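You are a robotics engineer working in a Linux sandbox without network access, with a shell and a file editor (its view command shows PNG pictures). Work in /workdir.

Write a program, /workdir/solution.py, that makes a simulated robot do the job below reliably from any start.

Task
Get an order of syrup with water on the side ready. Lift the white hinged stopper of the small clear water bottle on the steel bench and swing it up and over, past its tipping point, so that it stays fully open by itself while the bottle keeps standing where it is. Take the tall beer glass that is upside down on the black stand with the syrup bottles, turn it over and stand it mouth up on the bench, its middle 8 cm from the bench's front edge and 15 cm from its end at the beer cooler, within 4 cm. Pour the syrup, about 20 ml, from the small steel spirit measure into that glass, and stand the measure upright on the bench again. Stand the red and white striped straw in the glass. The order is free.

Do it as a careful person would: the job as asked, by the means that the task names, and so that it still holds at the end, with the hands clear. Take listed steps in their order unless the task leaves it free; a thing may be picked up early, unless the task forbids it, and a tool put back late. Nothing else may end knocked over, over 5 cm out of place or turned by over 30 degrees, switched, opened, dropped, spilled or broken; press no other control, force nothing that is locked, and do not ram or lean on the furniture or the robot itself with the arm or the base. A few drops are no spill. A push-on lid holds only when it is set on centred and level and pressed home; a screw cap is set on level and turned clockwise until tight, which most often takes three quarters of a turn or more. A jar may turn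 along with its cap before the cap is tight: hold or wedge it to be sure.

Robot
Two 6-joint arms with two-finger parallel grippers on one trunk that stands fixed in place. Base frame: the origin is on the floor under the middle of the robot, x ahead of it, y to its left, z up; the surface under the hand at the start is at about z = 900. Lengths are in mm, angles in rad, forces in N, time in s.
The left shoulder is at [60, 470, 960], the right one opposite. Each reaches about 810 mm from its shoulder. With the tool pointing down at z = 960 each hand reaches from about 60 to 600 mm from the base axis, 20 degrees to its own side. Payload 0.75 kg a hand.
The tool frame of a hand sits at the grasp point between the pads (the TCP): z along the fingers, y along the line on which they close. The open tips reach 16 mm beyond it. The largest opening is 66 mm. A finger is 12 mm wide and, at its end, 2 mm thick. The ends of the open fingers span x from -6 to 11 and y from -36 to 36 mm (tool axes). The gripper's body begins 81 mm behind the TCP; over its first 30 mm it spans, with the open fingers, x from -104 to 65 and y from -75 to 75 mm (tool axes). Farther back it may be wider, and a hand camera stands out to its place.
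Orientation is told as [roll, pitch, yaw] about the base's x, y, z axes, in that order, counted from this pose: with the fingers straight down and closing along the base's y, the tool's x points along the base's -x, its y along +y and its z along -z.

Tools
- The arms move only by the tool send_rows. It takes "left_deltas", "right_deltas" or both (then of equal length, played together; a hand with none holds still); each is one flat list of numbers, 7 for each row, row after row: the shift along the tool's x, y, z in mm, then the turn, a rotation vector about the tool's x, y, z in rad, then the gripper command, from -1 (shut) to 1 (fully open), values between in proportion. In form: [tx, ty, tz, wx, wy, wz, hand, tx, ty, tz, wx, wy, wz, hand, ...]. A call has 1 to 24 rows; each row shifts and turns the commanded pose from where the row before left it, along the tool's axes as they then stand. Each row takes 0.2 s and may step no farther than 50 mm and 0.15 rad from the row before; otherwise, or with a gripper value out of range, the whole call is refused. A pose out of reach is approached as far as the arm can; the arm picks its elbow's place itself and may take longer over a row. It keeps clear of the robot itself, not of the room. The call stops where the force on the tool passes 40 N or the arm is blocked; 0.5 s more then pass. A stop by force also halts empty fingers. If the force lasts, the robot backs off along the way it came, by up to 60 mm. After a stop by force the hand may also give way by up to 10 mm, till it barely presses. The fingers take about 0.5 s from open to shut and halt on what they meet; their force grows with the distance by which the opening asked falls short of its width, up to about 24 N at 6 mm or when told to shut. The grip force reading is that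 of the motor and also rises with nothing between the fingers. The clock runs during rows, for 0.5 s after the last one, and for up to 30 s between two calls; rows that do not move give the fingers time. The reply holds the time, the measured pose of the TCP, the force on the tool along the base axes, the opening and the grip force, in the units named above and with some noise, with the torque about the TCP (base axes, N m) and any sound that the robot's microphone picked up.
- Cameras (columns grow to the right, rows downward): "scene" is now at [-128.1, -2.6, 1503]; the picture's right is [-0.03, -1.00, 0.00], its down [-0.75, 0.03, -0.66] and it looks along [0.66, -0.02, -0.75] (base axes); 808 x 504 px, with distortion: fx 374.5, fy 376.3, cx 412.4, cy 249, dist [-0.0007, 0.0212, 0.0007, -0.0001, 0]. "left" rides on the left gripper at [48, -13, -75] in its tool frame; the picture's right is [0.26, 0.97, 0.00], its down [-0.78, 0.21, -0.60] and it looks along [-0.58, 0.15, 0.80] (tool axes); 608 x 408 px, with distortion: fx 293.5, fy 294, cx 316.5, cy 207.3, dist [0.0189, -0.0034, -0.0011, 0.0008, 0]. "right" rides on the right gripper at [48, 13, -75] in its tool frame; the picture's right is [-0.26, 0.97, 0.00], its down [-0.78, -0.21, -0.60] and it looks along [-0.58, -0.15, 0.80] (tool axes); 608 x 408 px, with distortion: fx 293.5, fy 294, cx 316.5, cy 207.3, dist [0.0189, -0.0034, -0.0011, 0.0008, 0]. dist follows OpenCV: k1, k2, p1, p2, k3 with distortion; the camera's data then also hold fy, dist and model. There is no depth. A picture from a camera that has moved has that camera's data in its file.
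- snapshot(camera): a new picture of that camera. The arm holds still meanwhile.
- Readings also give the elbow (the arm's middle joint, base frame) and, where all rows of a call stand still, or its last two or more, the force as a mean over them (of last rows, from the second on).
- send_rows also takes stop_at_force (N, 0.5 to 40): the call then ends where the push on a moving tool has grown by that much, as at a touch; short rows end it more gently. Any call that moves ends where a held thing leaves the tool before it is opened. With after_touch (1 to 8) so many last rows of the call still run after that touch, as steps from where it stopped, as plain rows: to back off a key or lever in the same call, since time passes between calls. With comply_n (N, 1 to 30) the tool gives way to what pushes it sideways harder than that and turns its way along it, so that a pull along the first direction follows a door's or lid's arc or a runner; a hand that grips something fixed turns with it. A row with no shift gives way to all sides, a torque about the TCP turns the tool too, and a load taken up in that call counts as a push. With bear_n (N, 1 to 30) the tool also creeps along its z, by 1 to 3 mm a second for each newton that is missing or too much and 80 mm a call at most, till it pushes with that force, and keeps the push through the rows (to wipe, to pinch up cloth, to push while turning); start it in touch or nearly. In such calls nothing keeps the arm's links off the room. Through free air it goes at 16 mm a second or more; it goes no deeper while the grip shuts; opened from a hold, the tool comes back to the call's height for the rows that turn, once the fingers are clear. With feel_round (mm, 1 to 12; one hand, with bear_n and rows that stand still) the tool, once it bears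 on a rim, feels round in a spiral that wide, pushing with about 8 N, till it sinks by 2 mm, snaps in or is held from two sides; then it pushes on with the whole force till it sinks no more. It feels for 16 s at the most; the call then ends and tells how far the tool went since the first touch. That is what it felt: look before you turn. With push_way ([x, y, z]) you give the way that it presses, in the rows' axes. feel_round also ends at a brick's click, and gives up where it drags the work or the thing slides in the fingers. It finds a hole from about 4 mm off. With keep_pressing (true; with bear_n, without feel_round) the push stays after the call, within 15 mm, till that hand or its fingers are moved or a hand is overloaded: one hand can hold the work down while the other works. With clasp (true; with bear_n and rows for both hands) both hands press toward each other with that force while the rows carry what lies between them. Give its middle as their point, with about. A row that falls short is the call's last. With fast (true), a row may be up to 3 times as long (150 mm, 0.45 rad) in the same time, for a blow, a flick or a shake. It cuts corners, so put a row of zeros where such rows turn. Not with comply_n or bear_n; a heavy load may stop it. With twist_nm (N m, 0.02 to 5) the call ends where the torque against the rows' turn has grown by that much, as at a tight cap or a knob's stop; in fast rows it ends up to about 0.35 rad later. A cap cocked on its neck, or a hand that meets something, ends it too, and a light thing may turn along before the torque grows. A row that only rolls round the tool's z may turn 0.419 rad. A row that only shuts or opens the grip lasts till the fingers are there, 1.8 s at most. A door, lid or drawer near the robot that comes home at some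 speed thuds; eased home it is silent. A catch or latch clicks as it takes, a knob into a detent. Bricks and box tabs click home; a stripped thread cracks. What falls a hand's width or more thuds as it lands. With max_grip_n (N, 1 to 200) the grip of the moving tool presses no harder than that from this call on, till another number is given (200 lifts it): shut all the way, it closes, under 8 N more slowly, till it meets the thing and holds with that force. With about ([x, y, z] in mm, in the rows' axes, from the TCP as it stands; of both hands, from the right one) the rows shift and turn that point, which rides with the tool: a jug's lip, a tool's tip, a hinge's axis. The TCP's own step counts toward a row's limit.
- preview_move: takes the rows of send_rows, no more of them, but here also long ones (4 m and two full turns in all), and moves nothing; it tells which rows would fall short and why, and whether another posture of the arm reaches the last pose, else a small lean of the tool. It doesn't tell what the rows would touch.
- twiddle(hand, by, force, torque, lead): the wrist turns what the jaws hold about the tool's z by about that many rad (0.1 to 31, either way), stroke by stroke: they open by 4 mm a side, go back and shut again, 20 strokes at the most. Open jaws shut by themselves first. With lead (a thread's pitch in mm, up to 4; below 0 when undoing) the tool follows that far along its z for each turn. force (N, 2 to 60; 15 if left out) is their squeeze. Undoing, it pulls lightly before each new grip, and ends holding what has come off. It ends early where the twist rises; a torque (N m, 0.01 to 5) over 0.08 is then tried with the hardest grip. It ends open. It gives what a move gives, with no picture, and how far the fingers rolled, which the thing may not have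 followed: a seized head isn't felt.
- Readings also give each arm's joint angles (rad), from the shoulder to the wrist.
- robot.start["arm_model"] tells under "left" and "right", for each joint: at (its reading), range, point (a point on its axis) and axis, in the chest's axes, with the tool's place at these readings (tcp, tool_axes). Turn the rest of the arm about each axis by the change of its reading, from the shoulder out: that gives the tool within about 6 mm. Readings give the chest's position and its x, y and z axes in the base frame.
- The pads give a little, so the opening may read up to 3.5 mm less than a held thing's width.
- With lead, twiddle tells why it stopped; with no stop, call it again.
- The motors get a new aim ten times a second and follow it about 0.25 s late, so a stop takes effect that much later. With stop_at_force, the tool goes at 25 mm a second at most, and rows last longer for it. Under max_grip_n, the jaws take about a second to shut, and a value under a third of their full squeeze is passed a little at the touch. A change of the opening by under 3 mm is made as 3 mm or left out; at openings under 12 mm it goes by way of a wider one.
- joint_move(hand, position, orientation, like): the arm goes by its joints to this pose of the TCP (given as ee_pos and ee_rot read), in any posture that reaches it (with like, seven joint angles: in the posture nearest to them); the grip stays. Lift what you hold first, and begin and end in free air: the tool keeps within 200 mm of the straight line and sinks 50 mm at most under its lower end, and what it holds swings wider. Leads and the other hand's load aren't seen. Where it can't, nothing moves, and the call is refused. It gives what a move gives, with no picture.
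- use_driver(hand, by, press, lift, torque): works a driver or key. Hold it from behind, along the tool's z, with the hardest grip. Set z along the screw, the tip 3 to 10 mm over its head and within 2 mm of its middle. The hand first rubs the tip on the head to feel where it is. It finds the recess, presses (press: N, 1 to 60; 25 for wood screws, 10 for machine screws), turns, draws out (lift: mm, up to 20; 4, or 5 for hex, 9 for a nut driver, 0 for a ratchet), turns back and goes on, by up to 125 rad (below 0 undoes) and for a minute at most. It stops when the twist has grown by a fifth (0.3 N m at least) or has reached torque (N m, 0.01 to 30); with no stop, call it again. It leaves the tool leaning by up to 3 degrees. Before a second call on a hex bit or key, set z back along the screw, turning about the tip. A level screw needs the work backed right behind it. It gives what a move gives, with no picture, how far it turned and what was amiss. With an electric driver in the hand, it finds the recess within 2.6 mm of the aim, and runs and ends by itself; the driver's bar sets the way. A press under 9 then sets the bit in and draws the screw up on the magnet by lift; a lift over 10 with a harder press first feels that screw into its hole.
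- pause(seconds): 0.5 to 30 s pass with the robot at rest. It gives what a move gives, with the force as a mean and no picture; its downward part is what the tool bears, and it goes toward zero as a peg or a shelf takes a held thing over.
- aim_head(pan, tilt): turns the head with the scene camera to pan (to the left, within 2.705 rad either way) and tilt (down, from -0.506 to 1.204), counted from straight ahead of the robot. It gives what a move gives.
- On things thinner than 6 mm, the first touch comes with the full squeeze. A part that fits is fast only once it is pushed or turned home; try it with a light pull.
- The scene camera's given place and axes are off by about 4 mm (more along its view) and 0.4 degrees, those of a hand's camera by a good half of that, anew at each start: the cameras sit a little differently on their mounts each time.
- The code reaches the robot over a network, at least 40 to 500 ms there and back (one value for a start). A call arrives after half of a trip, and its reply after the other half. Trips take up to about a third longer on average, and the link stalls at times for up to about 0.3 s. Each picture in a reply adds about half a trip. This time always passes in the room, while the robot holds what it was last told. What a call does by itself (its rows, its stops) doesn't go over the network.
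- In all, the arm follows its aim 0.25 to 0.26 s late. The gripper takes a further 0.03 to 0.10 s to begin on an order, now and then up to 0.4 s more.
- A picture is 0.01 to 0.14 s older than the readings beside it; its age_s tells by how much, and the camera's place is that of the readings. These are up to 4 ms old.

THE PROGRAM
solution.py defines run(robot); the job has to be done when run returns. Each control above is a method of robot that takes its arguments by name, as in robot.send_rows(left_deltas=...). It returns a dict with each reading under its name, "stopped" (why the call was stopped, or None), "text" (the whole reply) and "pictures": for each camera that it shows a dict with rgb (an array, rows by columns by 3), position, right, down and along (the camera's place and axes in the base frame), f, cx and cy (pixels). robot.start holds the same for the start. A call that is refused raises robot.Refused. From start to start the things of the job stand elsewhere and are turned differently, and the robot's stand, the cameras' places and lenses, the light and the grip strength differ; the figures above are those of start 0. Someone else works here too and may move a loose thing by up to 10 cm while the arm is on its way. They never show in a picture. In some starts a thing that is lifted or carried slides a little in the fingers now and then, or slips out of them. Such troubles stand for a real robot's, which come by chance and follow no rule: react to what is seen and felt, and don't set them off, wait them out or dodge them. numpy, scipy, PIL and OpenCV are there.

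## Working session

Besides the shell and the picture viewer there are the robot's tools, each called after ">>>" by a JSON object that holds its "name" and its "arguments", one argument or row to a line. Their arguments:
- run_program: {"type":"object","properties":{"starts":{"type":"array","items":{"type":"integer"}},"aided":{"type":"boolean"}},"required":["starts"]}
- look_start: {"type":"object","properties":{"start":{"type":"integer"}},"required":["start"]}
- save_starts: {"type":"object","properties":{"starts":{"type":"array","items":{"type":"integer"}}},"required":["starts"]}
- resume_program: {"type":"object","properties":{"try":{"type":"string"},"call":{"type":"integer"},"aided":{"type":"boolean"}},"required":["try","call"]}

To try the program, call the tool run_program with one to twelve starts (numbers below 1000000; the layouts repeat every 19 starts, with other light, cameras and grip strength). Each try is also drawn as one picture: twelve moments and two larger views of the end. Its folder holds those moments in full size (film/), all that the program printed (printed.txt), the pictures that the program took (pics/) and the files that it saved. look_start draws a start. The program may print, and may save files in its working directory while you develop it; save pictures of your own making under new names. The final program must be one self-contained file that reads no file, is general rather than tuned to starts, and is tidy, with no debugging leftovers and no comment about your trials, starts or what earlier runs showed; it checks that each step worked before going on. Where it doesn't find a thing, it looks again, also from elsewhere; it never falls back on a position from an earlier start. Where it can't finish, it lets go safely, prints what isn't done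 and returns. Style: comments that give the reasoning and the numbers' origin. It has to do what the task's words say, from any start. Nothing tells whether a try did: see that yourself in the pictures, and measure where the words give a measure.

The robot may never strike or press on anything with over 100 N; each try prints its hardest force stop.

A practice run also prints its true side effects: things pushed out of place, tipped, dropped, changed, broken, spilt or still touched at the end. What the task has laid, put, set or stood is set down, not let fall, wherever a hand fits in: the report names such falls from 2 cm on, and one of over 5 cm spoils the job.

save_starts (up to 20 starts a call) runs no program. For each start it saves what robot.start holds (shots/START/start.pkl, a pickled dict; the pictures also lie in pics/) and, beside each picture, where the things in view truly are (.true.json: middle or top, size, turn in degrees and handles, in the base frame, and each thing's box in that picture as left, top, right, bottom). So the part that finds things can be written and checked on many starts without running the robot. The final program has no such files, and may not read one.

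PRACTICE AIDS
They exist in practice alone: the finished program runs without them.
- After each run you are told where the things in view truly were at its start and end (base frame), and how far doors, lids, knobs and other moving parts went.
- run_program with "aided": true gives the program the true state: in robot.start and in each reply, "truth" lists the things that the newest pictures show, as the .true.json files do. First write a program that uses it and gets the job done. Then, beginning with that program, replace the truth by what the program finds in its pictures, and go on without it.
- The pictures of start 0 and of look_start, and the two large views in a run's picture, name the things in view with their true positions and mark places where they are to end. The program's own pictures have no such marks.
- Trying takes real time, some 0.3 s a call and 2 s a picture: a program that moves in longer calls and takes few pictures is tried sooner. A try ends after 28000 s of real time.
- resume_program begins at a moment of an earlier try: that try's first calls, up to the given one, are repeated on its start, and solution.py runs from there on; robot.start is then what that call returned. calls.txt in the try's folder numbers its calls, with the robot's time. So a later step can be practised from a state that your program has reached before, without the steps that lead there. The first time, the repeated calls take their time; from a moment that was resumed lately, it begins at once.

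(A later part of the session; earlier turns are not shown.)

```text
truly, at the start (base frame, mm): swing stopper middle [448.0, 30.0, 1143.0], turned to 0.0 degrees (shut 0.0, open 125.0); tall beer glass middle [538.0, 501.0, 979.0], turned 75.0 degrees; steel work bench top [620.0, -410.0, 900.0], turned -90.0 degrees; spirit measure middle [441.0, 231.0, 944.0], turned 62.0 degrees; paper straw middle [279.0, -98.0, 903.0], turned 102.0 degrees; black steel stand middle [733.0, 670.0, 450.0], turned -90.0 degrees; faceted tumbler middle [396.0, 651.0, 1021.0], turned -80.0 degrees; chilled water tap handle middle [403.0, 648.0, 1339.0], turned to 0.0 degrees (shut 0.0, open 48.0); paper towel middle [419.0, 688.0, 971.0], its own corners [[346.0, 825.0, 973.0], [346.0, 569.0, 947.0], [492.0, 562.0, 950.0], [492.0, 825.0, 974.0]], 96% lying open; syrup bottle cap middle [616.0, 481.0, 1206.0], turned -48.0 degrees; drip tray grid middle [419.0, 701.0, 970.0], turned -90.0 degrees; beer tap handle middle [403.0, 733.0, 1345.0], turned to 0.0 degrees (shut 0.0, open 48.0); peach syrup bottle middle [616.0, 481.0, 1058.0], turned -48.0 degrees; bar spoon middle [535.0, -310.0, 904.0], turned -90.0 degrees; syrup bottle cap middle [701.0, 482.0, 1206.0], turned -28.0 degrees; card reader cancel key middle [555.0, 256.0, 925.0], slid to -0.0 (shut 0.0, open 2.0)
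truly, at the end (base frame, mm): swing stopper middle [423.0, 30.0, 1088.0], turned to 125.0 degrees (shut 0.0, open 125.0); tall beer glass middle [340.0, 186.0, 979.0], turned -5.0 degrees; spirit measure middle [443.0, 230.0, 944.0], turned 62.0 degrees; paper straw middle [333.0, 178.0, 1010.0], turned -136.0 degrees; black steel stand middle [733.0, 670.0, 450.0], turned -90.0 degrees; small water bottle middle [450.0, 29.0, 1023.0], turned -92.0 degrees; syrup bottle cap middle [616.0, 481.0, 1206.0], turned -48.0 degrees; card reader cancel key middle [555.0, 256.0, 925.0], slid to -0.0 (shut 0.0, open 2.0); card reader zero key middle [557.0, 240.0, 925.0], slid to -0.0 (shut 0.0, open 2.0); card reader seven key middle [571.0, 258.0, 928.0], slid to -0.0 (shut 0.0, open 2.0); card reader enter key middle [559.0, 223.0, 925.0], slid to -0.0 (shut 0.0, open 2.0); card reader eight key middle [573.0, 242.0, 928.0], slid to -0.0 (shut 0.0, open 2.0); chilled water tap handle middle [403.0, 648.0, 1339.0], turned to 0.0 degrees (shut 0.0, open 48.0); card reader four key middle [587.0, 261.0, 931.0], slid to -0.0 (shut 0.0, open 2.0); peach syrup bottle middle [616.0, 481.0, 1058.0], turned -48.0 degrees; card reader nine key middle [576.0, 226.0, 928.0], slid to -0.0 (shut 0.0, open 2.0)
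truly, parts that move: swing stopper turns from 0 (shut) to 125 (open) degrees: 0 at the start, 0 to 125 on the way, 125 at the end; chilled water tap handle turns from 0 (shut) to 48 (open) degrees: 0 at the start, 0 to 0 on the way, 0 at the end; beer tap handle turns from 0 (shut) to 48 (open) degrees: 0 at the start, 0 to 0 on the way, 0 at the end; card reader cancel key slides from 0 (shut) to 2 (open) mm: -0 at the start, -0 to -0 on the way, -0 at the end; card reader seven key slides from 0 (shut) to 2 (open) mm: -0 at the start, -0 to -0 on the way, -0 at the end; card reader zero key slides from 0 (shut) to 2 (open) mm: -0 at the start, -0 to -0 on the way, -0 at the end; card reader enter key slides from 0 (shut) to 2 (open) mm: -0 at the start, -0 to -0 on the way, -0 at the end; card reader eight key slides from 0 (shut) to 2 (open) mm: -0 at the start, -0 to -0 on the way, -0 at the end
The order is ready.

start 193: the program ran to its end; ended at 397 s after 189 calls; force stops 0; side effects: none; picture: runs/034_start193/film.png
truly, at the start (base frame, mm): swing stopper middle [498.0, 30.0, 1143.0], turned to 0.0 degrees (shut 0.0, open 125.0); tall beer glass middle [588.0, 501.0, 979.0], turned 75.0 degrees; steel work bench top [670.0, -410.0, 900.0], turned -90.0 degrees; spirit measure middle [535.0, 261.0, 944.0], turned -91.0 degrees; paper straw middle [431.0, -44.0, 903.0], turned -7.0 degrees; black steel stand middle [784.0, 670.0, 450.0], turned -90.0 degrees; water flow lever middle [485.0, 613.0, 1274.0], turned to 80.0 degrees (shut 0.0, open 90.0); faceted tumbler middle [446.0, 651.0, 1021.0], turned -80.0 degrees; chilled water tap handle middle [453.0, 648.0, 1339.0], turned to 0.0 degrees (shut 0.0, open 48.0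); paper towel middle [469.0, 688.0, 971.0], its own corners [[396.0, 825.0, 973.0], [396.0, 569.0, 947.0], [542.0, 562.0, 950.0], [542.0, 825.0, 974.0]], 96% lying open; drip tray grid middle [469.0, 701.0, 970.0], turned -90.0 degrees; beer tap handle middle [453.0, 733.0, 1345.0], turned to 0.0 degrees (shut 0.0, open 48.0); syrup bottle cap middle [666.0, 481.0, 1206.0], turned -48.0 degrees; peach syrup bottle middle [666.0, 481.0, 1058.0], turned -48.0 degrees; bar spoon middle [585.0, -310.0, 904.0], turned -90.0 degrees; braided beer hose middle [452.0, 562.0, 768.0]
truly, at the end (base frame, mm): swing stopper middle [475.0, 31.0, 1088.0], turned to 125.0 degrees (shut 0.0, open 125.0); tall beer glass middle [392.0, 188.0, 979.0], turned 1.0 degrees; spirit measure middle [496.0, 254.0, 944.0], turned -101.0 degrees; paper straw middle [471.0, -8.0, 903.0], turned -7.0 degrees; black steel stand middle [784.0, 670.0, 450.0], turned -90.0 degrees; small water bottle middle [502.0, 30.0, 1023.0], turned -92.0 degrees; syrup bottle cap middle [666.0, 481.0, 1206.0], turned -48.0 degrees; card reader cancel key middle [605.0, 256.0, 925.0], slid to -0.0 (shut 0.0, open 2.0); card reader zero key middle [607.0, 240.0, 925.0], slid to -0.0 (shut 0.0, open 2.0); card reader seven key middle [621.0, 258.0, 928.0], slid to -0.0 (shut 0.0, open 2.0); card reader enter key middle [609.0, 223.0, 925.0], slid to -0.0 (shut 0.0, open 2.0); card reader eight key middle [623.0, 242.0, 928.0], slid to -0.0 (shut 0.0, open 2.0); chilled water tap handle middle [453.0, 648.0, 1339.0], turned to 0.0 degrees (shut 0.0, open 48.0); peach syrup bottle middle [666.0, 481.0, 1058.0], turned -48.0 degrees; card reader four key middle [637.0, 261.0, 931.0], slid to -0.0 (shut 0.0, open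 2.0); card reader nine key middle [626.0, 226.0, 928.0], slid to -0.0 (shut 0.0, open 2.0)
truly, parts that move: swing stopper turns from 0 (shut) to 125 (open) degrees: 0 at the start, 0 to 125 on the way, 125 at the end; water flow lever turns from 0 (shut) to 90 (open) degrees: 80 at the start, 80 to 80 on the way, 80 at the end; chilled water tap handle turns from 0 (shut) to 48 (open) degrees: 0 at the start, 0 to 0 on the way, 0 at the end; beer tap handle turns from 0 (shut) to 48 (open) degrees: 0 at the start, 0 to 0 on the way, 0 at the end; card reader cancel key slides from 0 (shut) to 2 (open) mm: -0 at the start, -0 to -0 on the way, -0 at the end; card reader eight key slides from 0 (shut) to 2 (open) mm: -0 at the start, -0 to -0 on the way, -0 at the end; card reader four key slides from 0 (shut) to 2 (open) mm: -0 at the start, -0 to -0 on the way, -0 at the end; card reader one key slides from 0 (shut) to 2 (open) mm: -0 at the start, -0 to -0 on the way, -0 at the end
Breaking off stand_straw: the straw isn't where it was.
Breaking off stand_straw: there is no clear way to take the straw.
Breaking off stand_straw: there is no clear way to take the straw.
Breaking off stand_straw: there is no clear way to take the straw.
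Breaking off stand_straw: there is no clear way to take the straw.
Not done: the straw stands in the glass.

start 194: the program ran to its end; ended at 563 s after 218 calls; force stops 0; side effects: none; picture: runs/034_start194/film.png
truly, at the start (base frame, mm): swing stopper middle [448.0, -20.0, 1143.0], turned to 0.0 degrees (shut 0.0, open 125.0); tall beer glass middle [538.0, 451.0, 979.0], turned 75.0 degrees; steel work bench top [620.0, -460.0, 900.0], turned -90.0 degrees; spirit measure middle [435.0, 143.0, 944.0], turned -109.0 degrees; paper straw middle [323.0, -140.0, 903.0], turned 12.0 degrees; black steel stand middle [733.0, 620.0, 450.0], turned -90.0 degrees; faceted tumbler middle [396.0, 601.0, 1021.0], turned -80.0 degrees; paper towel middle [419.0, 638.0, 971.0], its own corners [[346.0, 775.0, 973.0], [346.0, 519.0, 947.0], [492.0, 512.0, 950.0], [492.0, 775.0, 974.0]], 96% lying open; drip tray grid middle [419.0, 651.0, 970.0], turned -90.0 degrees; syrup bottle cap middle [616.0, 431.0, 1206.0], turned -48.0 degrees; peach syrup bottle middle [616.0, 431.0, 1058.0], turned -48.0 degrees; bar spoon middle [535.0, -360.0, 904.0], turned -90.0 degrees; syrup bottle cap middle [701.0, 432.0, 1206.0], turned -28.0 degrees; braided beer hose middle [402.0, 512.0, 768.0]; tongs middle [625.0, -436.0, 915.0], turned -90.0 degrees; strawberry syrup bottle middle [701.0, 432.0, 1058.0], turned -28.0 degrees
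truly, at the end (base frame, mm): swing stopper middle [423.0, -20.0, 1088.0], turned to 125.0 degrees (shut 0.0, open 125.0); tall beer glass middle [337.0, 136.0, 979.0], turned -60.0 degrees; spirit measure middle [435.0, 142.0, 944.0], turned -112.0 degrees; paper straw middle [330.0, 129.0, 1010.0], turned 37.0 degrees; black steel stand middle [733.0, 620.0, 450.0], turned -90.0 degrees; small water bottle middle [450.0, -20.0, 1023.0], turned -92.0 degrees; syrup bottle cap middle [616.0, 431.0, 1206.0], turned -48.0 degrees; card reader cancel key middle [555.0, 206.0, 925.0], slid to -0.0 (shut 0.0, open 2.0); card reader zero key middle [557.0, 190.0, 925.0], slid to -0.0 (shut 0.0, open 2.0); card reader seven key middle [571.0, 208.0, 928.0], slid to -0.0 (shut 0.0, open 2.0); card reader enter key middle [559.0, 173.0, 925.0], slid to -0.0 (shut 0.0, open 2.0); card reader eight key middle [573.0, 192.0, 928.0], slid to -0.0 (shut 0.0, open 2.0); chilled water tap handle middle [403.0, 598.0, 1339.0], turned to 0.0 degrees (shut 0.0, open 48.0); peach syrup bottle middle [616.0, 431.0, 1058.0], turned -48.0 degrees; card reader four key middle [587.0, 211.0, 931.0], slid to -0.0 (shut 0.0, open 2.0); faceted tumbler middle [396.0, 601.0, 1021.0], turned -80.0 degrees
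truly, parts that move: swing stopper turns from 0 (shut) to 125 (open) degrees: 0 at the start, 0 to 125 on the way, 125 at the end; chilled water tap handle turns from 0 (shut) to 48 (open) degrees: 0 at the start, 0 to 0 on the way, 0 at the end; card reader cancel key slides from 0 (shut) to 2 (open) mm: -0 at the start, -0 to -0 on the way, -0 at the end; card reader zero key slides from 0 (shut) to 2 (open) mm: -0 at the start, -0 to -0 on the way, -0 at the end; card reader enter key slides from 0 (shut) to 2 (open) mm: -0 at the start, -0 to -0 on the way, -0 at the end; card reader seven key slides from 0 (shut) to 2 (open) mm: -0 at the start, -0 to -0 on the way, -0 at the end; card reader eight key slides from 0 (shut) to 2 (open) mm: -0 at the start, -0 to -0 on the way, -0 at the end; card reader nine key slides from 0 (shut) to 2 (open) mm: -0 at the start, -0 to -0 on the way, -0 at the end
Breaking off stand_glass: the glass has slipped out of the fingers.
The order is ready.

start 195: the program ran to its end; ended at 456 s after 213 calls; force stops 0; side effects: none; picture: runs/034_start195/film.png
truly, at the start (base frame, mm): swing stopper middle [448.0, -20.0, 1143.0], turned to 0.0 degrees (shut 0.0, open 125.0); tall beer glass middle [538.0, 451.0, 979.0], turned 75.0 degrees; steel work bench top [620.0, -460.0, 900.0], turned -90.0 degrees; spirit measure middle [338.0, 64.0, 944.0], turned 94.0 degrees; paper straw middle [322.0, -163.0, 903.0], turned -11.0 degrees; black steel stand middle [733.0, 620.0, 450.0], turned -90.0 degrees; water flow lever middle [435.0, 563.0, 1274.0], turned to 80.0 degrees (shut 0.0, open 90.0); faceted tumbler middle [396.0, 601.0, 1021.0], turned -80.0 degrees; chilled water tap handle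 middle [403.0, 598.0, 1339.0], turned to 0.0 degrees (shut 0.0, open 48.0); paper towel middle [419.0, 638.0, 971.0], its own corners [[346.0, 775.0, 973.0], [346.0, 519.0, 947.0], [492.0, 512.0, 950.0], [492.0, 775.0, 974.0]], 96% lying open; drip tray grid middle [419.0, 651.0, 970.0], turned -90.0 degrees; syrup bottle cap middle [616.0, 431.0, 1206.0], turned -48.0 degrees; peach syrup bottle middle [616.0, 431.0, 1058.0], turned -48.0 degrees; bar spoon middle [535.0, -360.0, 904.0], turned -90.0 degrees; syrup bottle cap middle [701.0, 432.0, 1206.0], turned -28.0 degrees; braided beer hose middle [402.0, 512.0, 768.0]
truly, at the end (base frame, mm): swing stopper middle [423.0, -18.0, 1088.0], turned to 124.9 degrees (shut 0.0, open 125.0); tall beer glass middle [339.0, 137.0, 979.0], turned -5.0 degrees; spirit measure middle [411.0, 229.0, 944.0], turned 139.0 degrees; paper straw middle [331.0, 129.0, 1010.0], turned 38.0 degrees; black steel stand middle [733.0, 620.0, 450.0], turned -90.0 degrees; small water bottle middle [450.0, -19.0, 1023.0], turned -93.0 degrees; syrup bottle cap middle [616.0, 431.0, 1206.0], turned -48.0 degrees; card reader cancel key middle [555.0, 206.0, 925.0], slid to -0.0 (shut 0.0, open 2.0); card reader zero key middle [557.0, 190.0, 925.0], slid to -0.0 (shut 0.0, open 2.0); card reader seven key middle [571.0, 208.0, 928.0], slid to -0.0 (shut 0.0, open 2.0); card reader enter key middle [559.0, 173.0, 925.0], slid to -0.0 (shut 0.0, open 2.0); card reader eight key middle [573.0, 192.0, 928.0], slid to -0.0 (shut 0.0, open 2.0); chilled water tap handle middle [403.0, 598.0, 1339.0], turned to 0.0 degrees (shut 0.0, open 48.0); card reader four key middle [587.0, 211.0, 931.0], slid to -0.0 (shut 0.0, open 2.0); peach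 syrup bottle middle [616.0, 431.0, 1058.0], turned -48.0 degrees; card reader nine key middle [576.0, 176.0, 928.0], slid to -0.0 (shut 0.0, open 2.0)
truly, parts that move: swing stopper turns from 0 (shut) to 125 (open) degrees: 0 at the start, 0 to 124.9 on the way, 124.9 at the end; water flow lever turns from 0 (shut) to 90 (open) degrees: 80 at the start, 80 to 80 on the way, 80 at the end; chilled water tap handle turns from 0 (shut) to 48 (open) degrees: 0 at the start, 0 to 0 on the way, 0 at the end; beer tap handle turns from 0 (shut) to 48 (open) degrees: 0 at the start, 0 to 0 on the way, 0 at the end; card reader cancel key slides from 0 (shut) to 2 (open) mm: -0 at the start, -0 to -0 on the way, -0 at the end; card reader zero key slides from 0 (shut) to 2 (open) mm: -0 at the start, -0 to -0 on the way, -0 at the end; card reader enter key slides from 0 (shut) to 2 (open) mm: -0 at the start, -0 to -0 on the way, -0 at the end; card reader seven key slides from 0 (shut) to 2 (open) mm: -0 at the start, -0 to -0 on the way, -0 at the end
The order is ready.

start 196: the program ran to its end; ended at 444 s after 181 calls; force stops 0; side effects: none; picture: runs/034_start196/film.png
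truly, at the start (base frame, mm): swing stopper middle [448.0, -20.0, 1143.0], turned to 0.0 degrees (shut 0.0, open 125.0); tall beer glass middle [538.0, 451.0, 979.0], turned 75.0 degrees; steel work bench top [620.0, -460.0, 900.0], turned -90.0 degrees; spirit measure middle [486.0, 144.0, 944.0], turned 93.0 degrees; paper straw middle [325.0, 38.0, 903.0], turned 8.0 degrees; black steel stand middle [733.0, 620.0, 450.0], turned -90.0 degrees; water flow lever middle [435.0, 563.0, 1274.0], turned to 80.0 degrees (shut 0.0, open 90.0); faceted tumbler middle [396.0, 601.0, 1021.0], turned -80.0 degrees; chilled water tap handle middle [403.0, 598.0, 1339.0], turned to 0.0 degrees (shut 0.0, open 48.0); paper towel middle [419.0, 638.0, 971.0], its own corners [[346.0, 775.0, 973.0], [346.0, 519.0, 947.0], [492.0, 512.0, 950.0], [492.0, 775.0, 974.0]], 96% lying open; drip tray grid middle [419.0, 651.0, 970.0], turned -90.0 degrees; beer tap handle middle [403.0, 683.0, 1345.0], turned to 0.0 degrees (shut 0.0, open 48.0); syrup bottle cap middle [616.0, 431.0, 1206.0], turned -48.0 degrees; peach syrup bottle middle [616.0, 431.0, 1058.0], turned -48.0 degrees; bar spoon middle [535.0, -360.0, 904.0], turned -90.0 degrees; syrup bottle cap middle [701.0, 432.0, 1206.0], turned -28.0 degrees
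truly, at the end (base frame, mm): swing stopper middle [421.0, -21.0, 1088.0], turned to 124.9 degrees (shut 0.0, open 125.0); tall beer glass middle [338.0, 138.0, 979.0], turned -1.0 degrees; spirit measure middle [446.0, 206.0, 944.0], turned 70.0 degrees; paper straw middle [329.0, 132.0, 1010.0], turned 33.0 degrees; black steel stand middle [733.0, 620.0, 450.0], turned -90.0 degrees; small water bottle middle [448.0, -23.0, 1023.0], turned -93.0 degrees; syrup bottle cap middle [616.0, 431.0, 1206.0], turned -48.0 degrees; card reader cancel key middle [555.0, 206.0, 925.0], slid to -0.0 (shut 0.0, open 2.0); card reader zero key middle [557.0, 190.0, 925.0], slid to -0.0 (shut 0.0, open 2.0); card reader seven key middle [571.0, 208.0, 928.0], slid to -0.0 (shut 0.0, open 2.0); chilled water tap handle middle [403.0, 598.0, 1339.0], turned to 0.0 degrees (shut 0.0, open 48.0); card reader enter key middle [559.0, 173.0, 925.0], slid to -0.0 (shut 0.0, open 2.0); card reader eight key middle [573.0, 192.0, 928.0], slid to -0.0 (shut 0.0, open 2.0); peach syrup bottle middle [616.0, 431.0, 1058.0], turned -48.0 degrees; faceted tumbler middle [396.0, 601.0, 1021.0], turned -80.0 degrees; card reader four key middle [587.0, 211.0, 931.0], slid to -0.0 (shut 0.0, open 2.0)
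truly, parts that move: swing stopper turns from 0 (shut) to 125 (open) degrees: 0 at the start, 0 to 125 on the way, 124.9 at the end; water flow lever turns from 0 (shut) to 90 (open) degrees: 80 at the start, 80 to 80 on the way, 80 at the end; chilled water tap handle turns from 0 (shut) to 48 (open) degrees: 0 at the start, 0 to 0 on the way, 0 at the end; beer tap handle turns from 0 (shut) to 48 (open) degrees: 0 at the start, 0 to 0 on the way, 0 at the end; card reader cancel key slides from 0 (shut) to 2 (open) mm: -0 at the start, -0 to -0 on the way, -0 at the end; card reader zero key slides from 0 (shut) to 2 (open) mm: -0 at the start, -0 to -0 on the way, -0 at the end; top drawer slides from 0 (shut) to 475 (open) mm: 0 at the start, 0 to 0 on the way, 0 at the end; card reader seven key slides from 0 (shut) to 2 (open) mm: -0 at the start, -0 to -0 on the way, -0 at the end
The order is ready.

start 197: the program ran to its end; ended at 496 s after 191 calls; force stops 0; side effects: none; picture: runs/034_start197/film.png
truly, at the start (base frame, mm): swing stopper middle [448.0, 30.0, 1143.0], turned to 0.0 degrees (shut 0.0, open 125.0); tall beer glass middle [538.0, 501.0, 979.0], turned 75.0 degrees; steel work bench top [620.0, -410.0, 900.0], turned -90.0 degrees; spirit measure middle [363.0, 100.0, 944.0], turned -124.0 degrees; paper straw middle [419.0, -93.0, 903.0], turned -167.0 degrees; black steel stand middle [733.0, 670.0, 450.0], turned -90.0 degrees; faceted tumbler middle [396.0, 651.0, 1021.0], turned -80.0 degrees; chilled water tap handle middle [403.0, 648.0, 1339.0], turned to 0.0 degrees (shut 0.0, open 48.0); paper towel middle [419.0, 688.0, 971.0], its own corners [[346.0, 825.0, 973.0], [346.0, 569.0, 947.0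], [492.0, 562.0, 950.0], [492.0, 825.0, 974.0]], 96% lying open; syrup bottle cap middle [616.0, 481.0, 1206.0], turned -48.0 degrees; drip tray grid middle [419.0, 701.0, 970.0], turned -90.0 degrees; beer tap handle middle [403.0, 733.0, 1345.0], turned to 0.0 degrees (shut 0.0, open 48.0); peach syrup bottle middle [616.0, 481.0, 1058.0], turned -48.0 degrees; bar spoon middle [535.0, -310.0, 904.0], turned -90.0 degrees; syrup bottle cap middle [701.0, 482.0, 1206.0], turned -28.0 degrees; card reader cancel key middle [555.0, 256.0, 925.0], slid to -0.0 (shut 0.0, open 2.0)
truly, at the end (base frame, mm): swing stopper middle [422.0, 31.0, 1088.0], turned to 125.0 degrees (shut 0.0, open 125.0); tall beer glass middle [341.0, 187.0, 979.0], turned -11.0 degrees; spirit measure middle [363.0, 99.0, 944.0], turned -123.0 degrees; paper straw middle [332.0, 179.0, 1010.0], turned -135.0 degrees; black steel stand middle [733.0, 670.0, 450.0], turned -90.0 degrees; small water bottle middle [449.0, 30.0, 1023.0], turned -92.0 degrees; syrup bottle cap middle [616.0, 481.0, 1206.0], turned -48.0 degrees; card reader cancel key middle [555.0, 256.0, 925.0], slid to -0.0 (shut 0.0, open 2.0); card reader zero key middle [557.0, 240.0, 925.0], slid to -0.0 (shut 0.0, open 2.0); card reader seven key middle [571.0, 258.0, 928.0], slid to -0.0 (shut 0.0, open 2.0); card reader enter key middle [559.0, 223.0, 925.0], slid to -0.0 (shut 0.0, open 2.0); card reader eight key middle [573.0, 242.0, 928.0], slid to -0.0 (shut 0.0, open 2.0); chilled water tap handle middle [403.0, 648.0, 1339.0], turned to 0.0 degrees (shut 0.0, open 48.0); card reader four key middle [587.0, 261.0, 931.0], slid to -0.0 (shut 0.0, open 2.0); peach syrup bottle middle [616.0, 481.0, 1058.0], turned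 -48.0 degrees; card reader nine key middle [576.0, 226.0, 928.0], slid to -0.0 (shut 0.0, open 2.0)
truly, parts that move: swing stopper turns from 0 (shut) to 125 (open) degrees: 0 at the start, 0 to 125 on the way, 125 at the end; chilled water tap handle turns from 0 (shut) to 48 (open) degrees: 0 at the start, 0 to 0 on the way, 0 at the end; beer tap handle turns from 0 (shut) to 48 (open) degrees: 0 at the start, 0 to 0 on the way, 0 at the end; card reader cancel key slides from 0 (shut) to 2 (open) mm: -0 at the start, -0 to -0 on the way, -0 at the end; card reader seven key slides from 0 (shut) to 2 (open) mm: -0 at the start, -0 to -0 on the way, -0 at the end; card reader zero key slides from 0 (shut) to 2 (open) mm: -0 at the start, -0 to -0 on the way, -0 at the end; card reader enter key slides from 0 (shut) to 2 (open) mm: -0 at the start, -0 to -0 on the way, -0 at the end; kitchen scale tare button slides from 0 (shut) to 2 (open) mm: -0 at the start, -0 to -0 on the way, -0 at the end
The order is ready.

start 198: the program ran to its end; ended at 502 s after 209 calls; force stops 0; side effects: none; picture: runs/034_start198/film.png
truly, at the start (base frame, mm): swing stopper middle [498.0, -20.0, 1143.0], turned to 0.0 degrees (shut 0.0, open 125.0); tall beer glass middle [588.0, 451.0, 979.0], turned 75.0 degrees; steel work bench top [670.0, -460.0, 900.0], turned -90.0 degrees; spirit measure middle [502.0, 73.0, 944.0], turned -46.0 degrees; paper straw middle [354.0, -115.0, 903.0], turned -133.0 degrees; black steel stand middle [784.0, 620.0, 450.0], turned -90.0 degrees; water flow lever middle [485.0, 563.0, 1274.0], turned to 80.0 degrees (shut 0.0, open 90.0); faceted tumbler middle [446.0, 601.0, 1021.0], turned -80.0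 degrees; paper towel middle [469.0, 638.0, 971.0], its own corners [[396.0, 775.0, 973.0], [396.0, 519.0, 947.0], [542.0, 512.0, 950.0], [542.0, 775.0, 974.0]], 96% lying open; drip tray grid middle [469.0, 651.0, 970.0], turned -90.0 degrees; syrup bottle cap middle [666.0, 431.0, 1206.0], turned -48.0 degrees; bar spoon middle [585.0, -360.0, 904.0], turned -90.0 degrees; peach syrup bottle middle [666.0, 431.0, 1058.0], turned -48.0 degrees; braided beer hose middle [452.0, 512.0, 768.0]; bucket bail middle [406.0, 645.0, 771.0], turned to -0.0 degrees (shut 0.0, open 170.0)
truly, at the end (base frame, mm): swing stopper middle [474.0, -17.0, 1088.0], turned to 125.0 degrees (shut 0.0, open 125.0); tall beer glass middle [395.0, 141.0, 979.0], turned -7.0 degrees; spirit measure middle [501.0, 201.0, 944.0], turned -45.0 degrees; paper straw middle [387.0, 134.0, 1010.0], turned -143.0 degrees; black steel stand middle [784.0, 620.0, 450.0], turned -90.0 degrees; small water bottle middle [500.0, -18.0, 1023.0], turned -92.0 degrees; syrup bottle cap middle [666.0, 431.0, 1206.0], turned -48.0 degrees; card reader cancel key middle [605.0, 206.0, 925.0], slid to -0.0 (shut 0.0, open 2.0); card reader zero key middle [607.0, 190.0, 925.0], slid to -0.0 (shut 0.0, open 2.0); card reader seven key middle [621.0, 208.0, 928.0], slid to -0.0 (shut 0.0, open 2.0); card reader enter key middle [609.0, 173.0, 925.0], slid to -0.0 (shut 0.0, open 2.0); chilled water tap handle middle [453.0, 598.0, 1339.0], turned to 0.0 degrees (shut 0.0, open 48.0); card reader eight key middle [623.0, 192.0, 928.0], slid to -0.0 (shut 0.0, open 2.0); peach syrup bottle middle [666.0, 431.0, 1058.0], turned -48.0 degrees; card reader four key middle [637.0, 211.0, 931.0], slid to -0.0 (shut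 0.0, open 2.0); faceted tumbler middle [446.0, 601.0, 1021.0], turned -80.0 degrees
truly, parts that move: swing stopper turns from 0 (shut) to 125 (open) degrees: 0 at the start, 0 to 125 on the way, 125 at the end; water flow lever turns from 0 (shut) to 90 (open) degrees: 80 at the start, 80 to 80 on the way, 80 at the end; bucket bail turns from 0 (shut) to 170 (open) degrees: -0 at the start, -0 to -0 on the way, -0 at the end; chilled water tap handle turns from 0 (shut) to 48 (open) degrees: 0 at the start, 0 to 0 on the way, 0 at the end; beer tap handle turns from 0 (shut) to 48 (open) degrees: 0 at the start, 0 to 0 on the way, 0 at the end; card reader cancel key slides from 0 (shut) to 2 (open) mm: -0 at the start, -0 to -0 on the way, -0 at the end; card reader zero key slides from 0 (shut) to 2 (open) mm: -0 at the start, -0 to -0 on the way, -0 at the end; card reader enter key slides from 0 (shut) to 2 (open) mm: -0 at the start, -0 to -0 on the way, -0 at the end
The order is ready.

start 199: the program ran to its end; ended at 431 s after 210 calls; force stops 0; side effects: none; picture: runs/034_start199/film.png
truly, at the start (base frame, mm): swing stopper middle [498.0, -20.0, 1143.0], turned to 0.0 degrees (shut 0.0, open 125.0); tall beer glass middle [588.0, 451.0, 979.0], turned 75.0 degrees; steel work bench top [670.0, -460.0, 900.0], turned -90.0 degrees; spirit measure middle [463.0, 65.0, 944.0], turned 157.0 degrees; paper straw middle [369.0, -175.0, 903.0], turned -141.0 degrees; black steel stand middle [784.0, 620.0, 450.0], turned -90.0 degrees; water flow lever middle [485.0, 563.0, 1274.0], turned to 80.0 degrees (shut 0.0, open 90.0); faceted tumbler middle [446.0, 601.0, 1021.0], turned -80.0 degrees; chilled water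 tap handle middle [453.0, 598.0, 1339.0], turned to 0.0 degrees (shut 0.0, open 48.0); paper towel middle [469.0, 638.0, 971.0], its own corners [[396.0, 775.0, 973.0], [396.0, 519.0, 947.0], [542.0, 512.0, 950.0], [542.0, 775.0, 974.0]], 96% lying open; drip tray grid middle [469.0, 651.0, 970.0], turned -90.0 degrees; beer tap handle middle [453.0, 683.0, 1345.0], turned to 0.0 degrees (shut 0.0, open 48.0); syrup bottle cap middle [666.0, 431.0, 1206.0], turned -48.0 degrees; bar spoon middle [585.0, -360.0, 904.0], turned -90.0 degrees; peach syrup bottle middle [666.0, 431.0, 1058.0], turned -48.0 degrees; braided beer hose middle [452.0, 512.0, 768.0]
truly, at the end (base frame, mm): swing stopper middle [474.0, -20.0, 1088.0], turned to 125.0 degrees (shut 0.0, open 125.0); tall beer glass middle [387.0, 135.0, 979.0], turned -6.0 degrees; spirit measure middle [499.0, 200.0, 944.0], turned 167.0 degrees; paper straw middle [377.0, 128.0, 1010.0], turned -152.0 degrees; black steel stand middle [784.0, 620.0, 450.0], turned -90.0 degrees; small water bottle middle [500.0, -21.0, 1023.0], turned -92.0 degrees; syrup bottle cap middle [666.0, 431.0, 1206.0], turned -48.0 degrees; card reader cancel key middle [605.0, 206.0, 925.0], slid to -0.0 (shut 0.0, open 2.0); card reader zero key middle [607.0, 190.0, 925.0], slid to -0.0 (shut 0.0, open 2.0); card reader seven key middle [621.0, 208.0, 928.0], slid to -0.0 (shut 0.0, open 2.0); card reader enter key middle [609.0, 173.0, 925.0], slid to -0.0 (shut 0.0, open 2.0); chilled water tap handle middle [453.0, 598.0, 1339.0], turned to 0.0 degrees (shut 0.0, open 48.0); card reader eight key middle [623.0, 192.0, 928.0], slid to -0.0 (shut 0.0, open 2.0); peach syrup bottle middle [666.0, 431.0, 1058.0], turned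 -48.0 degrees; card reader four key middle [637.0, 211.0, 931.0], slid to -0.0 (shut 0.0, open 2.0); faceted tumbler middle [446.0, 601.0, 1021.0], turned -80.0 degrees
truly, parts that move: swing stopper turns from 0 (shut) to 125 (open) degrees: 0 at the start, 0 to 125 on the way, 125 at the end; water flow lever turns from 0 (shut) to 90 (open) degrees: 80 at the start, 80 to 80 on the way, 80 at the end; chilled water tap handle turns from 0 (shut) to 48 (open) degrees: 0 at the start, 0 to 0 on the way, 0 at the end; beer tap handle turns from 0 (shut) to 48 (open) degrees: 0 at the start, 0 to 0 on the way, 0 at the end; card reader cancel key slides from 0 (shut) to 2 (open) mm: -0 at the start, -0 to -0 on the way, -0 at the end; card reader zero key slides from 0 (shut) to 2 (open) mm: -0 at the start, -0 to -0 on the way, -0 at the end; card reader enter key slides from 0 (shut) to 2 (open) mm: -0 at the start, -0 to -0 on the way, -0 at the end; card reader seven key slides from 0 (shut) to 2 (open) mm: -0 at the start, -0 to -0 on the way, -0 at the end
The order is ready.

start 200: the program ran to its end; ended at 410 s after 198 calls; force stops 0; side effects: none; picture: runs/034_start200/film.png
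truly, at the start (base frame, mm): swing stopper middle [448.0, -20.0, 1143.0], turned to 0.0 degrees (shut 0.0, open 125.0); tall beer glass middle [538.0, 451.0, 979.0], turned 75.0 degrees; steel work bench top [620.0, -460.0, 900.0], turned -90.0 degrees; spirit measure middle [436.0, 194.0, 944.0], turned 106.0 degrees; paper straw middle [285.0, -140.0, 903.0], turned 96.0 degrees; black steel stand middle [733.0, 620.0, 450.0], turned -90.0 degrees; faceted tumbler middle [396.0, 601.0, 1021.0], turned -80.0 degrees; chilled water tap handle middle [403.0, 598.0, 1339.0], turned to 0.0 degrees (shut 0.0, open 48.0); paper towel middle [419.0, 638.0, 971.0], its own corners [[346.0, 775.0, 973.0], [346.0, 519.0, 947.0], [492.0, 512.0, 950.0], [492.0, 775.0, 974.0]], 96% lying open; drip tray grid middle [419.0, 651.0, 970.0], turned -90.0 degrees; beer tap handle middle [403.0, 683.0, 1345.0], turned to 0.0 degrees (shut 0.0, open 48.0); syrup bottle cap middle [616.0, 431.0, 1206.0], turned -48.0 degrees; peach syrup bottle middle [616.0, 431.0, 1058.0], turned -48.0 degrees; bar spoon middle [535.0, -360.0, 904.0], turned -90.0 degrees; syrup bottle cap middle [701.0, 432.0, 1206.0], turned -28.0 degrees; braided beer hose middle [402.0, 512.0, 768.0]
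truly, at the end (base frame, mm): swing stopper middle [417.0, -25.0, 1088.0], turned to 125.0 degrees (shut 0.0, open 125.0); tall beer glass middle [342.0, 140.0, 979.0], turned -11.0 degrees; spirit measure middle [436.0, 193.0, 944.0], turned 99.0 degrees; paper straw middle [334.0, 135.0, 1009.0], turned -152.0 degrees; black steel stand middle [733.0, 620.0, 450.0], turned -90.0 degrees; small water bottle middle [444.0, -26.0, 1023.0], turned -92.0 degrees; syrup bottle cap middle [616.0, 431.0, 1206.0], turned -48.0 degrees; card reader cancel key middle [555.0, 206.0, 925.0], slid to -0.0 (shut 0.0, open 2.0); card reader zero key middle [557.0, 190.0, 925.0], slid to -0.0 (shut 0.0, open 2.0); card reader seven key middle [571.0, 208.0, 928.0], slid to -0.0 (shut 0.0, open 2.0); card reader enter key middle [559.0, 173.0, 925.0], slid to -0.0 (shut 0.0, open 2.0); chilled water tap handle middle [403.0, 598.0, 1339.0], turned to 0.0 degrees (shut 0.0, open 48.0); card reader eight key middle [573.0, 192.0, 928.0], slid to -0.0 (shut 0.0, open 2.0); peach syrup bottle middle [616.0, 431.0, 1058.0], turned -48.0 degrees; card reader four key middle [587.0, 211.0, 931.0], slid to -0.0 (shut 0.0, open 2.0); faceted tumbler middle [396.0, 601.0, 1021.0], turned -80.0 degrees
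truly, parts that move: swing stopper turns from 0 (shut) to 125 (open) degrees: 0 at the start, 0 to 125 on the way, 125 at the end; chilled water tap handle turns from 0 (shut) to 48 (open) degrees: 0 at the start, 0 to 0 on the way, 0 at the end; beer tap handle turns from 0 (shut) to 48 (open) degrees: 0 at the start, 0 to 0 on the way, 0 at the end; card reader cancel key slides from 0 (shut) to 2 (open) mm: -0 at the start, -0 to -0 on the way, -0 at the end; card reader zero key slides from 0 (shut) to 2 (open) mm: -0 at the start, -0 to -0 on the way, -0 at the end; card reader enter key slides from 0 (shut) to 2 (open) mm: -0 at the start, -0 to -0 on the way, -0 at the end; card reader seven key slides from 0 (shut) to 2 (open) mm: -0 at the start, -0 to -0 on the way, -0 at the end; card reader eight key slides from 0 (shut) to 2 (open) mm: -0 at the start, -0 to -0 on the way, -0 at the end
The order is ready.
```

```bash
cd /workdir; sed -n 60,135p runs/034_start194/calls.txt | tr '\n' ';'; ls runs/034_start194/pics | grep png | tr '\n' ' '; echo; ls runs/034_start193/pics | grep png | tr '\n' ' '
```

```text
60 160.9 s send_rows;61 166.7 s send_rows;62 168.5 s send_rows;63 171.5 s send_rows;64 174.9 s send_rows;65 180.7 s send_rows;66 182.4 s send_rows;67 187.5 s send_rows;68 188.0 s snapshot;69 188.5 s snapshot;70 189.2 s snapshot;71 197.4 s send_rows;72 199.0 s send_rows;73 199.4 s snapshot;74 203.5 s send_rows;75 204.8 s send_rows;76 206.9 s send_rows;77 208.3 s send_rows;78 208.8 s snapshot;79 212.8 s send_rows;80 215.3 s send_rows;81 216.6 s send_rows;82 218.7 s send_rows;83 220.8 s send_rows;84 223.8 s send_rows;85 225.0 s joint_move;86 228.2 s send_rows;87 231.1 s send_rows;88 232.9 s send_rows;89 234.6 s send_rows;90 240.4 s send_rows;91 243.5 s send_rows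;92 244.0 s snapshot;93 244.6 s snapshot;94 245.2 s snapshot;95 251.1 s send_rows;96 251.5 s snapshot;97 257.7 s send_rows;98 260.6 s send_rows;99 261.1 s snapshot;100 268.6 s send_rows;101 272.6 s send_rows;102 273.0 s snapshot;103 282.3 s send_rows;104 288.3 s send_rows;105 289.9 s send_rows;106 290.2 s snapshot;107 292.9 s send_rows;108 296.2 s send_rows;109 298.4 s send_rows;110 299.7 s send_rows;111 301.6 s send_rows;112 303.0 s send_rows;113 303.4 s snapshot;114 307.4 s send_rows;115 310.1 s send_rows;116 312.4 s send_rows;117 314.8 s send_rows;118 317.6 s send_rows;119 322.8 s send_rows;120 328.6 s send_rows;121 331.7 s send_rows;122 332.1 s snapshot;123 339.6 s send_rows;124 340.1 s snapshot;125 343.9 s send_rows;126 345.2 s send_rows;127 346.8 s send_rows;128 348.8 s send_rows;129 350.1 s send_rows;130 351.7 s send_rows;131 353.4 s send_rows;132 354.7 s send_rows;133 355.2 s snapshot;134 360.4 s send_rows;135 363.1 s send_rows;000_left.png 000_right.png 000_scene.png 002_scene.png 006_left.png 009_left.png 012_left.png 015_left.png 018_left.png 022_left.png 028_right.png 032_right.png 035_right.png 038_right.png 042_right.png 048_scene.png 049_left.png 050_right.png 058_scene.png 059_right.png 062_scene.png 063_right.png 089_scene.png 090_left.png 091_right.png 095_left.png 100_left.png 117_scene.png 118_left.png 119_right.png 121_left.png 125_right.png 129_left.png 134_left.png 141_left.png 152_left.png 154_left.png 164_left.png 172_scene.png 173_left.png 174_right.png 178_left.png 181_left.png 187_left.png 191_scene.png 192_right.png 193_left.png 195_left.png 202_left.png 205_left.png 206_left.png 213_left.png 219_scene.png 220_left.png 221_right.png 225_scene.png 226_right.png 238_left.png 239_scene.png 243_left.png 253_scene.png 254_left.png 255_right.png 
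000_left.png 000_right.png 000_scene.png 002_scene.png 005_left.png 008_left.png 011_left.png 013_left.png 016_left.png 020_left.png 025_right.png 029_right.png 032_right.png 034_right.png 039_right.png 045_scene.png 046_left.png 047_right.png 054_scene.png 055_right.png 058_scene.png 059_right.png 083_scene.png 084_left.png 085_right.png 089_left.png 093_left.png 104_left.png 107_left.png 113_left.png 122_scene.png 123_left.png 124_right.png 128_left.png 132_left.png 137_left.png 141_scene.png 142_right.png 143_left.png 146_scene.png 147_right.png 148_left.png 150_left.png 157_left.png 161_left.png 167_left.png 174_scene.png 175_left.png 176_right.png 180_scene.png 181_right.png 188_scene.png 189_left.png 190_right.png 195_scene.png 196_left.png 197_right.png 202_scene.png 203_left.png 204_right.png 209_scene.png 210_left.png 211_right.png 216_scene.png 217_left.png 218_right.png 
```

View /workdir/runs/034_start194/film.png

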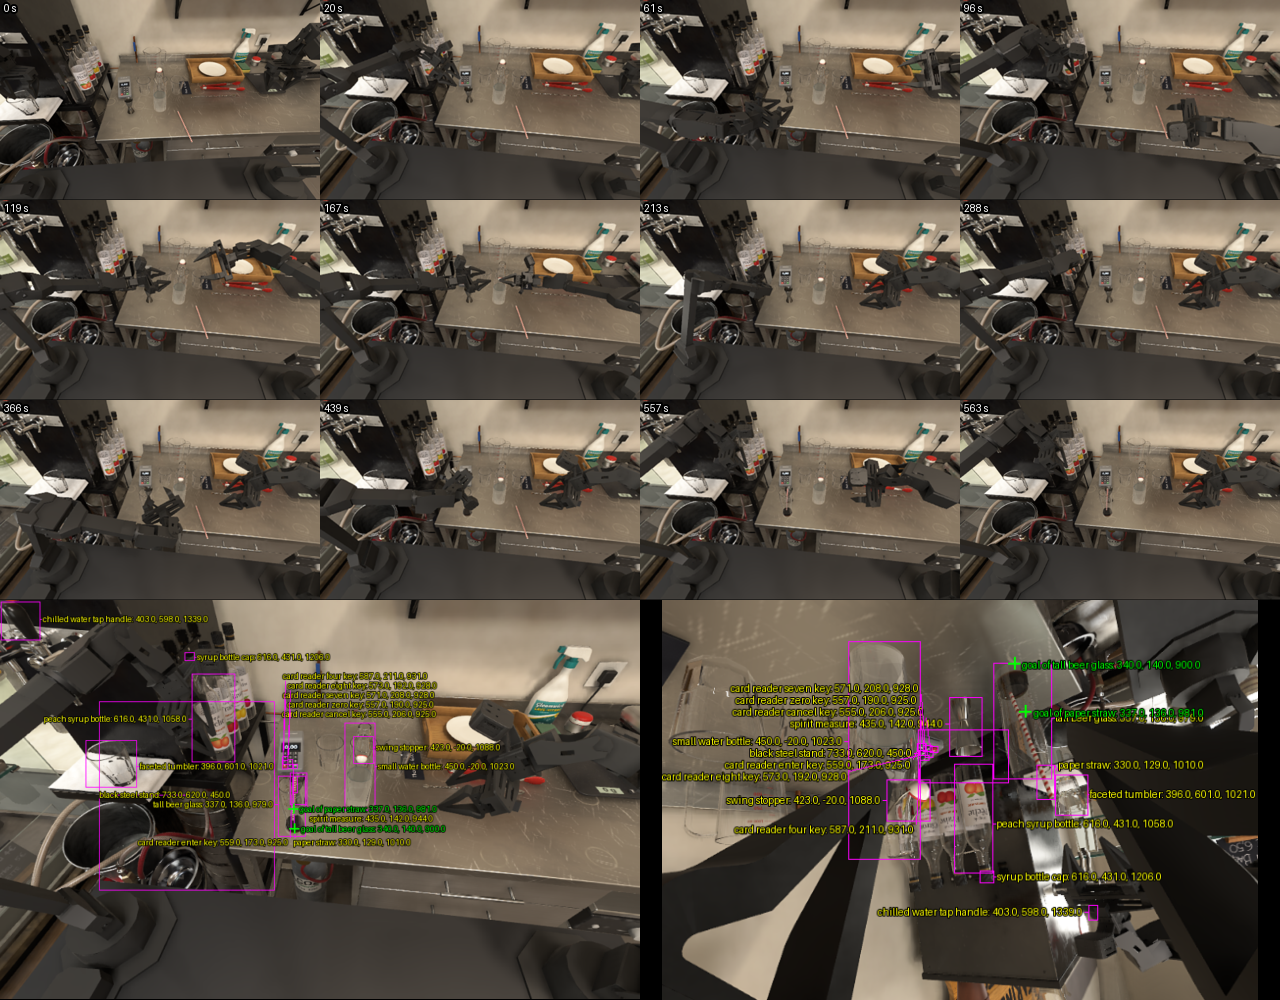

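```bash
cd /workdir; python3 - <<'EOF'
import cv2,numpy as np
d='runs/034_start194/pics/'
def g(f):
    im=cv2.imread(d+f+'.png')
    if 'scene' in f: im=cv2.resize(im[60:264,120:424],(608,408),interpolation=cv2.INTER_CUBIC)
    im=(255*(im/255.)**0.7).astype(np.uint8); cv2.putText(im,f,(5,20),0,.7,(0,255,255),2); return im
fs=['095_left','100_left','089_scene','134_left','141_left','117_scene']
cv2.imwrite('pics/a.png',np.vstack([np.hstack([g(f) for f in fs[i:i+3]]) for i in (0,3)]))
EOF
```

```text
(no output)
```

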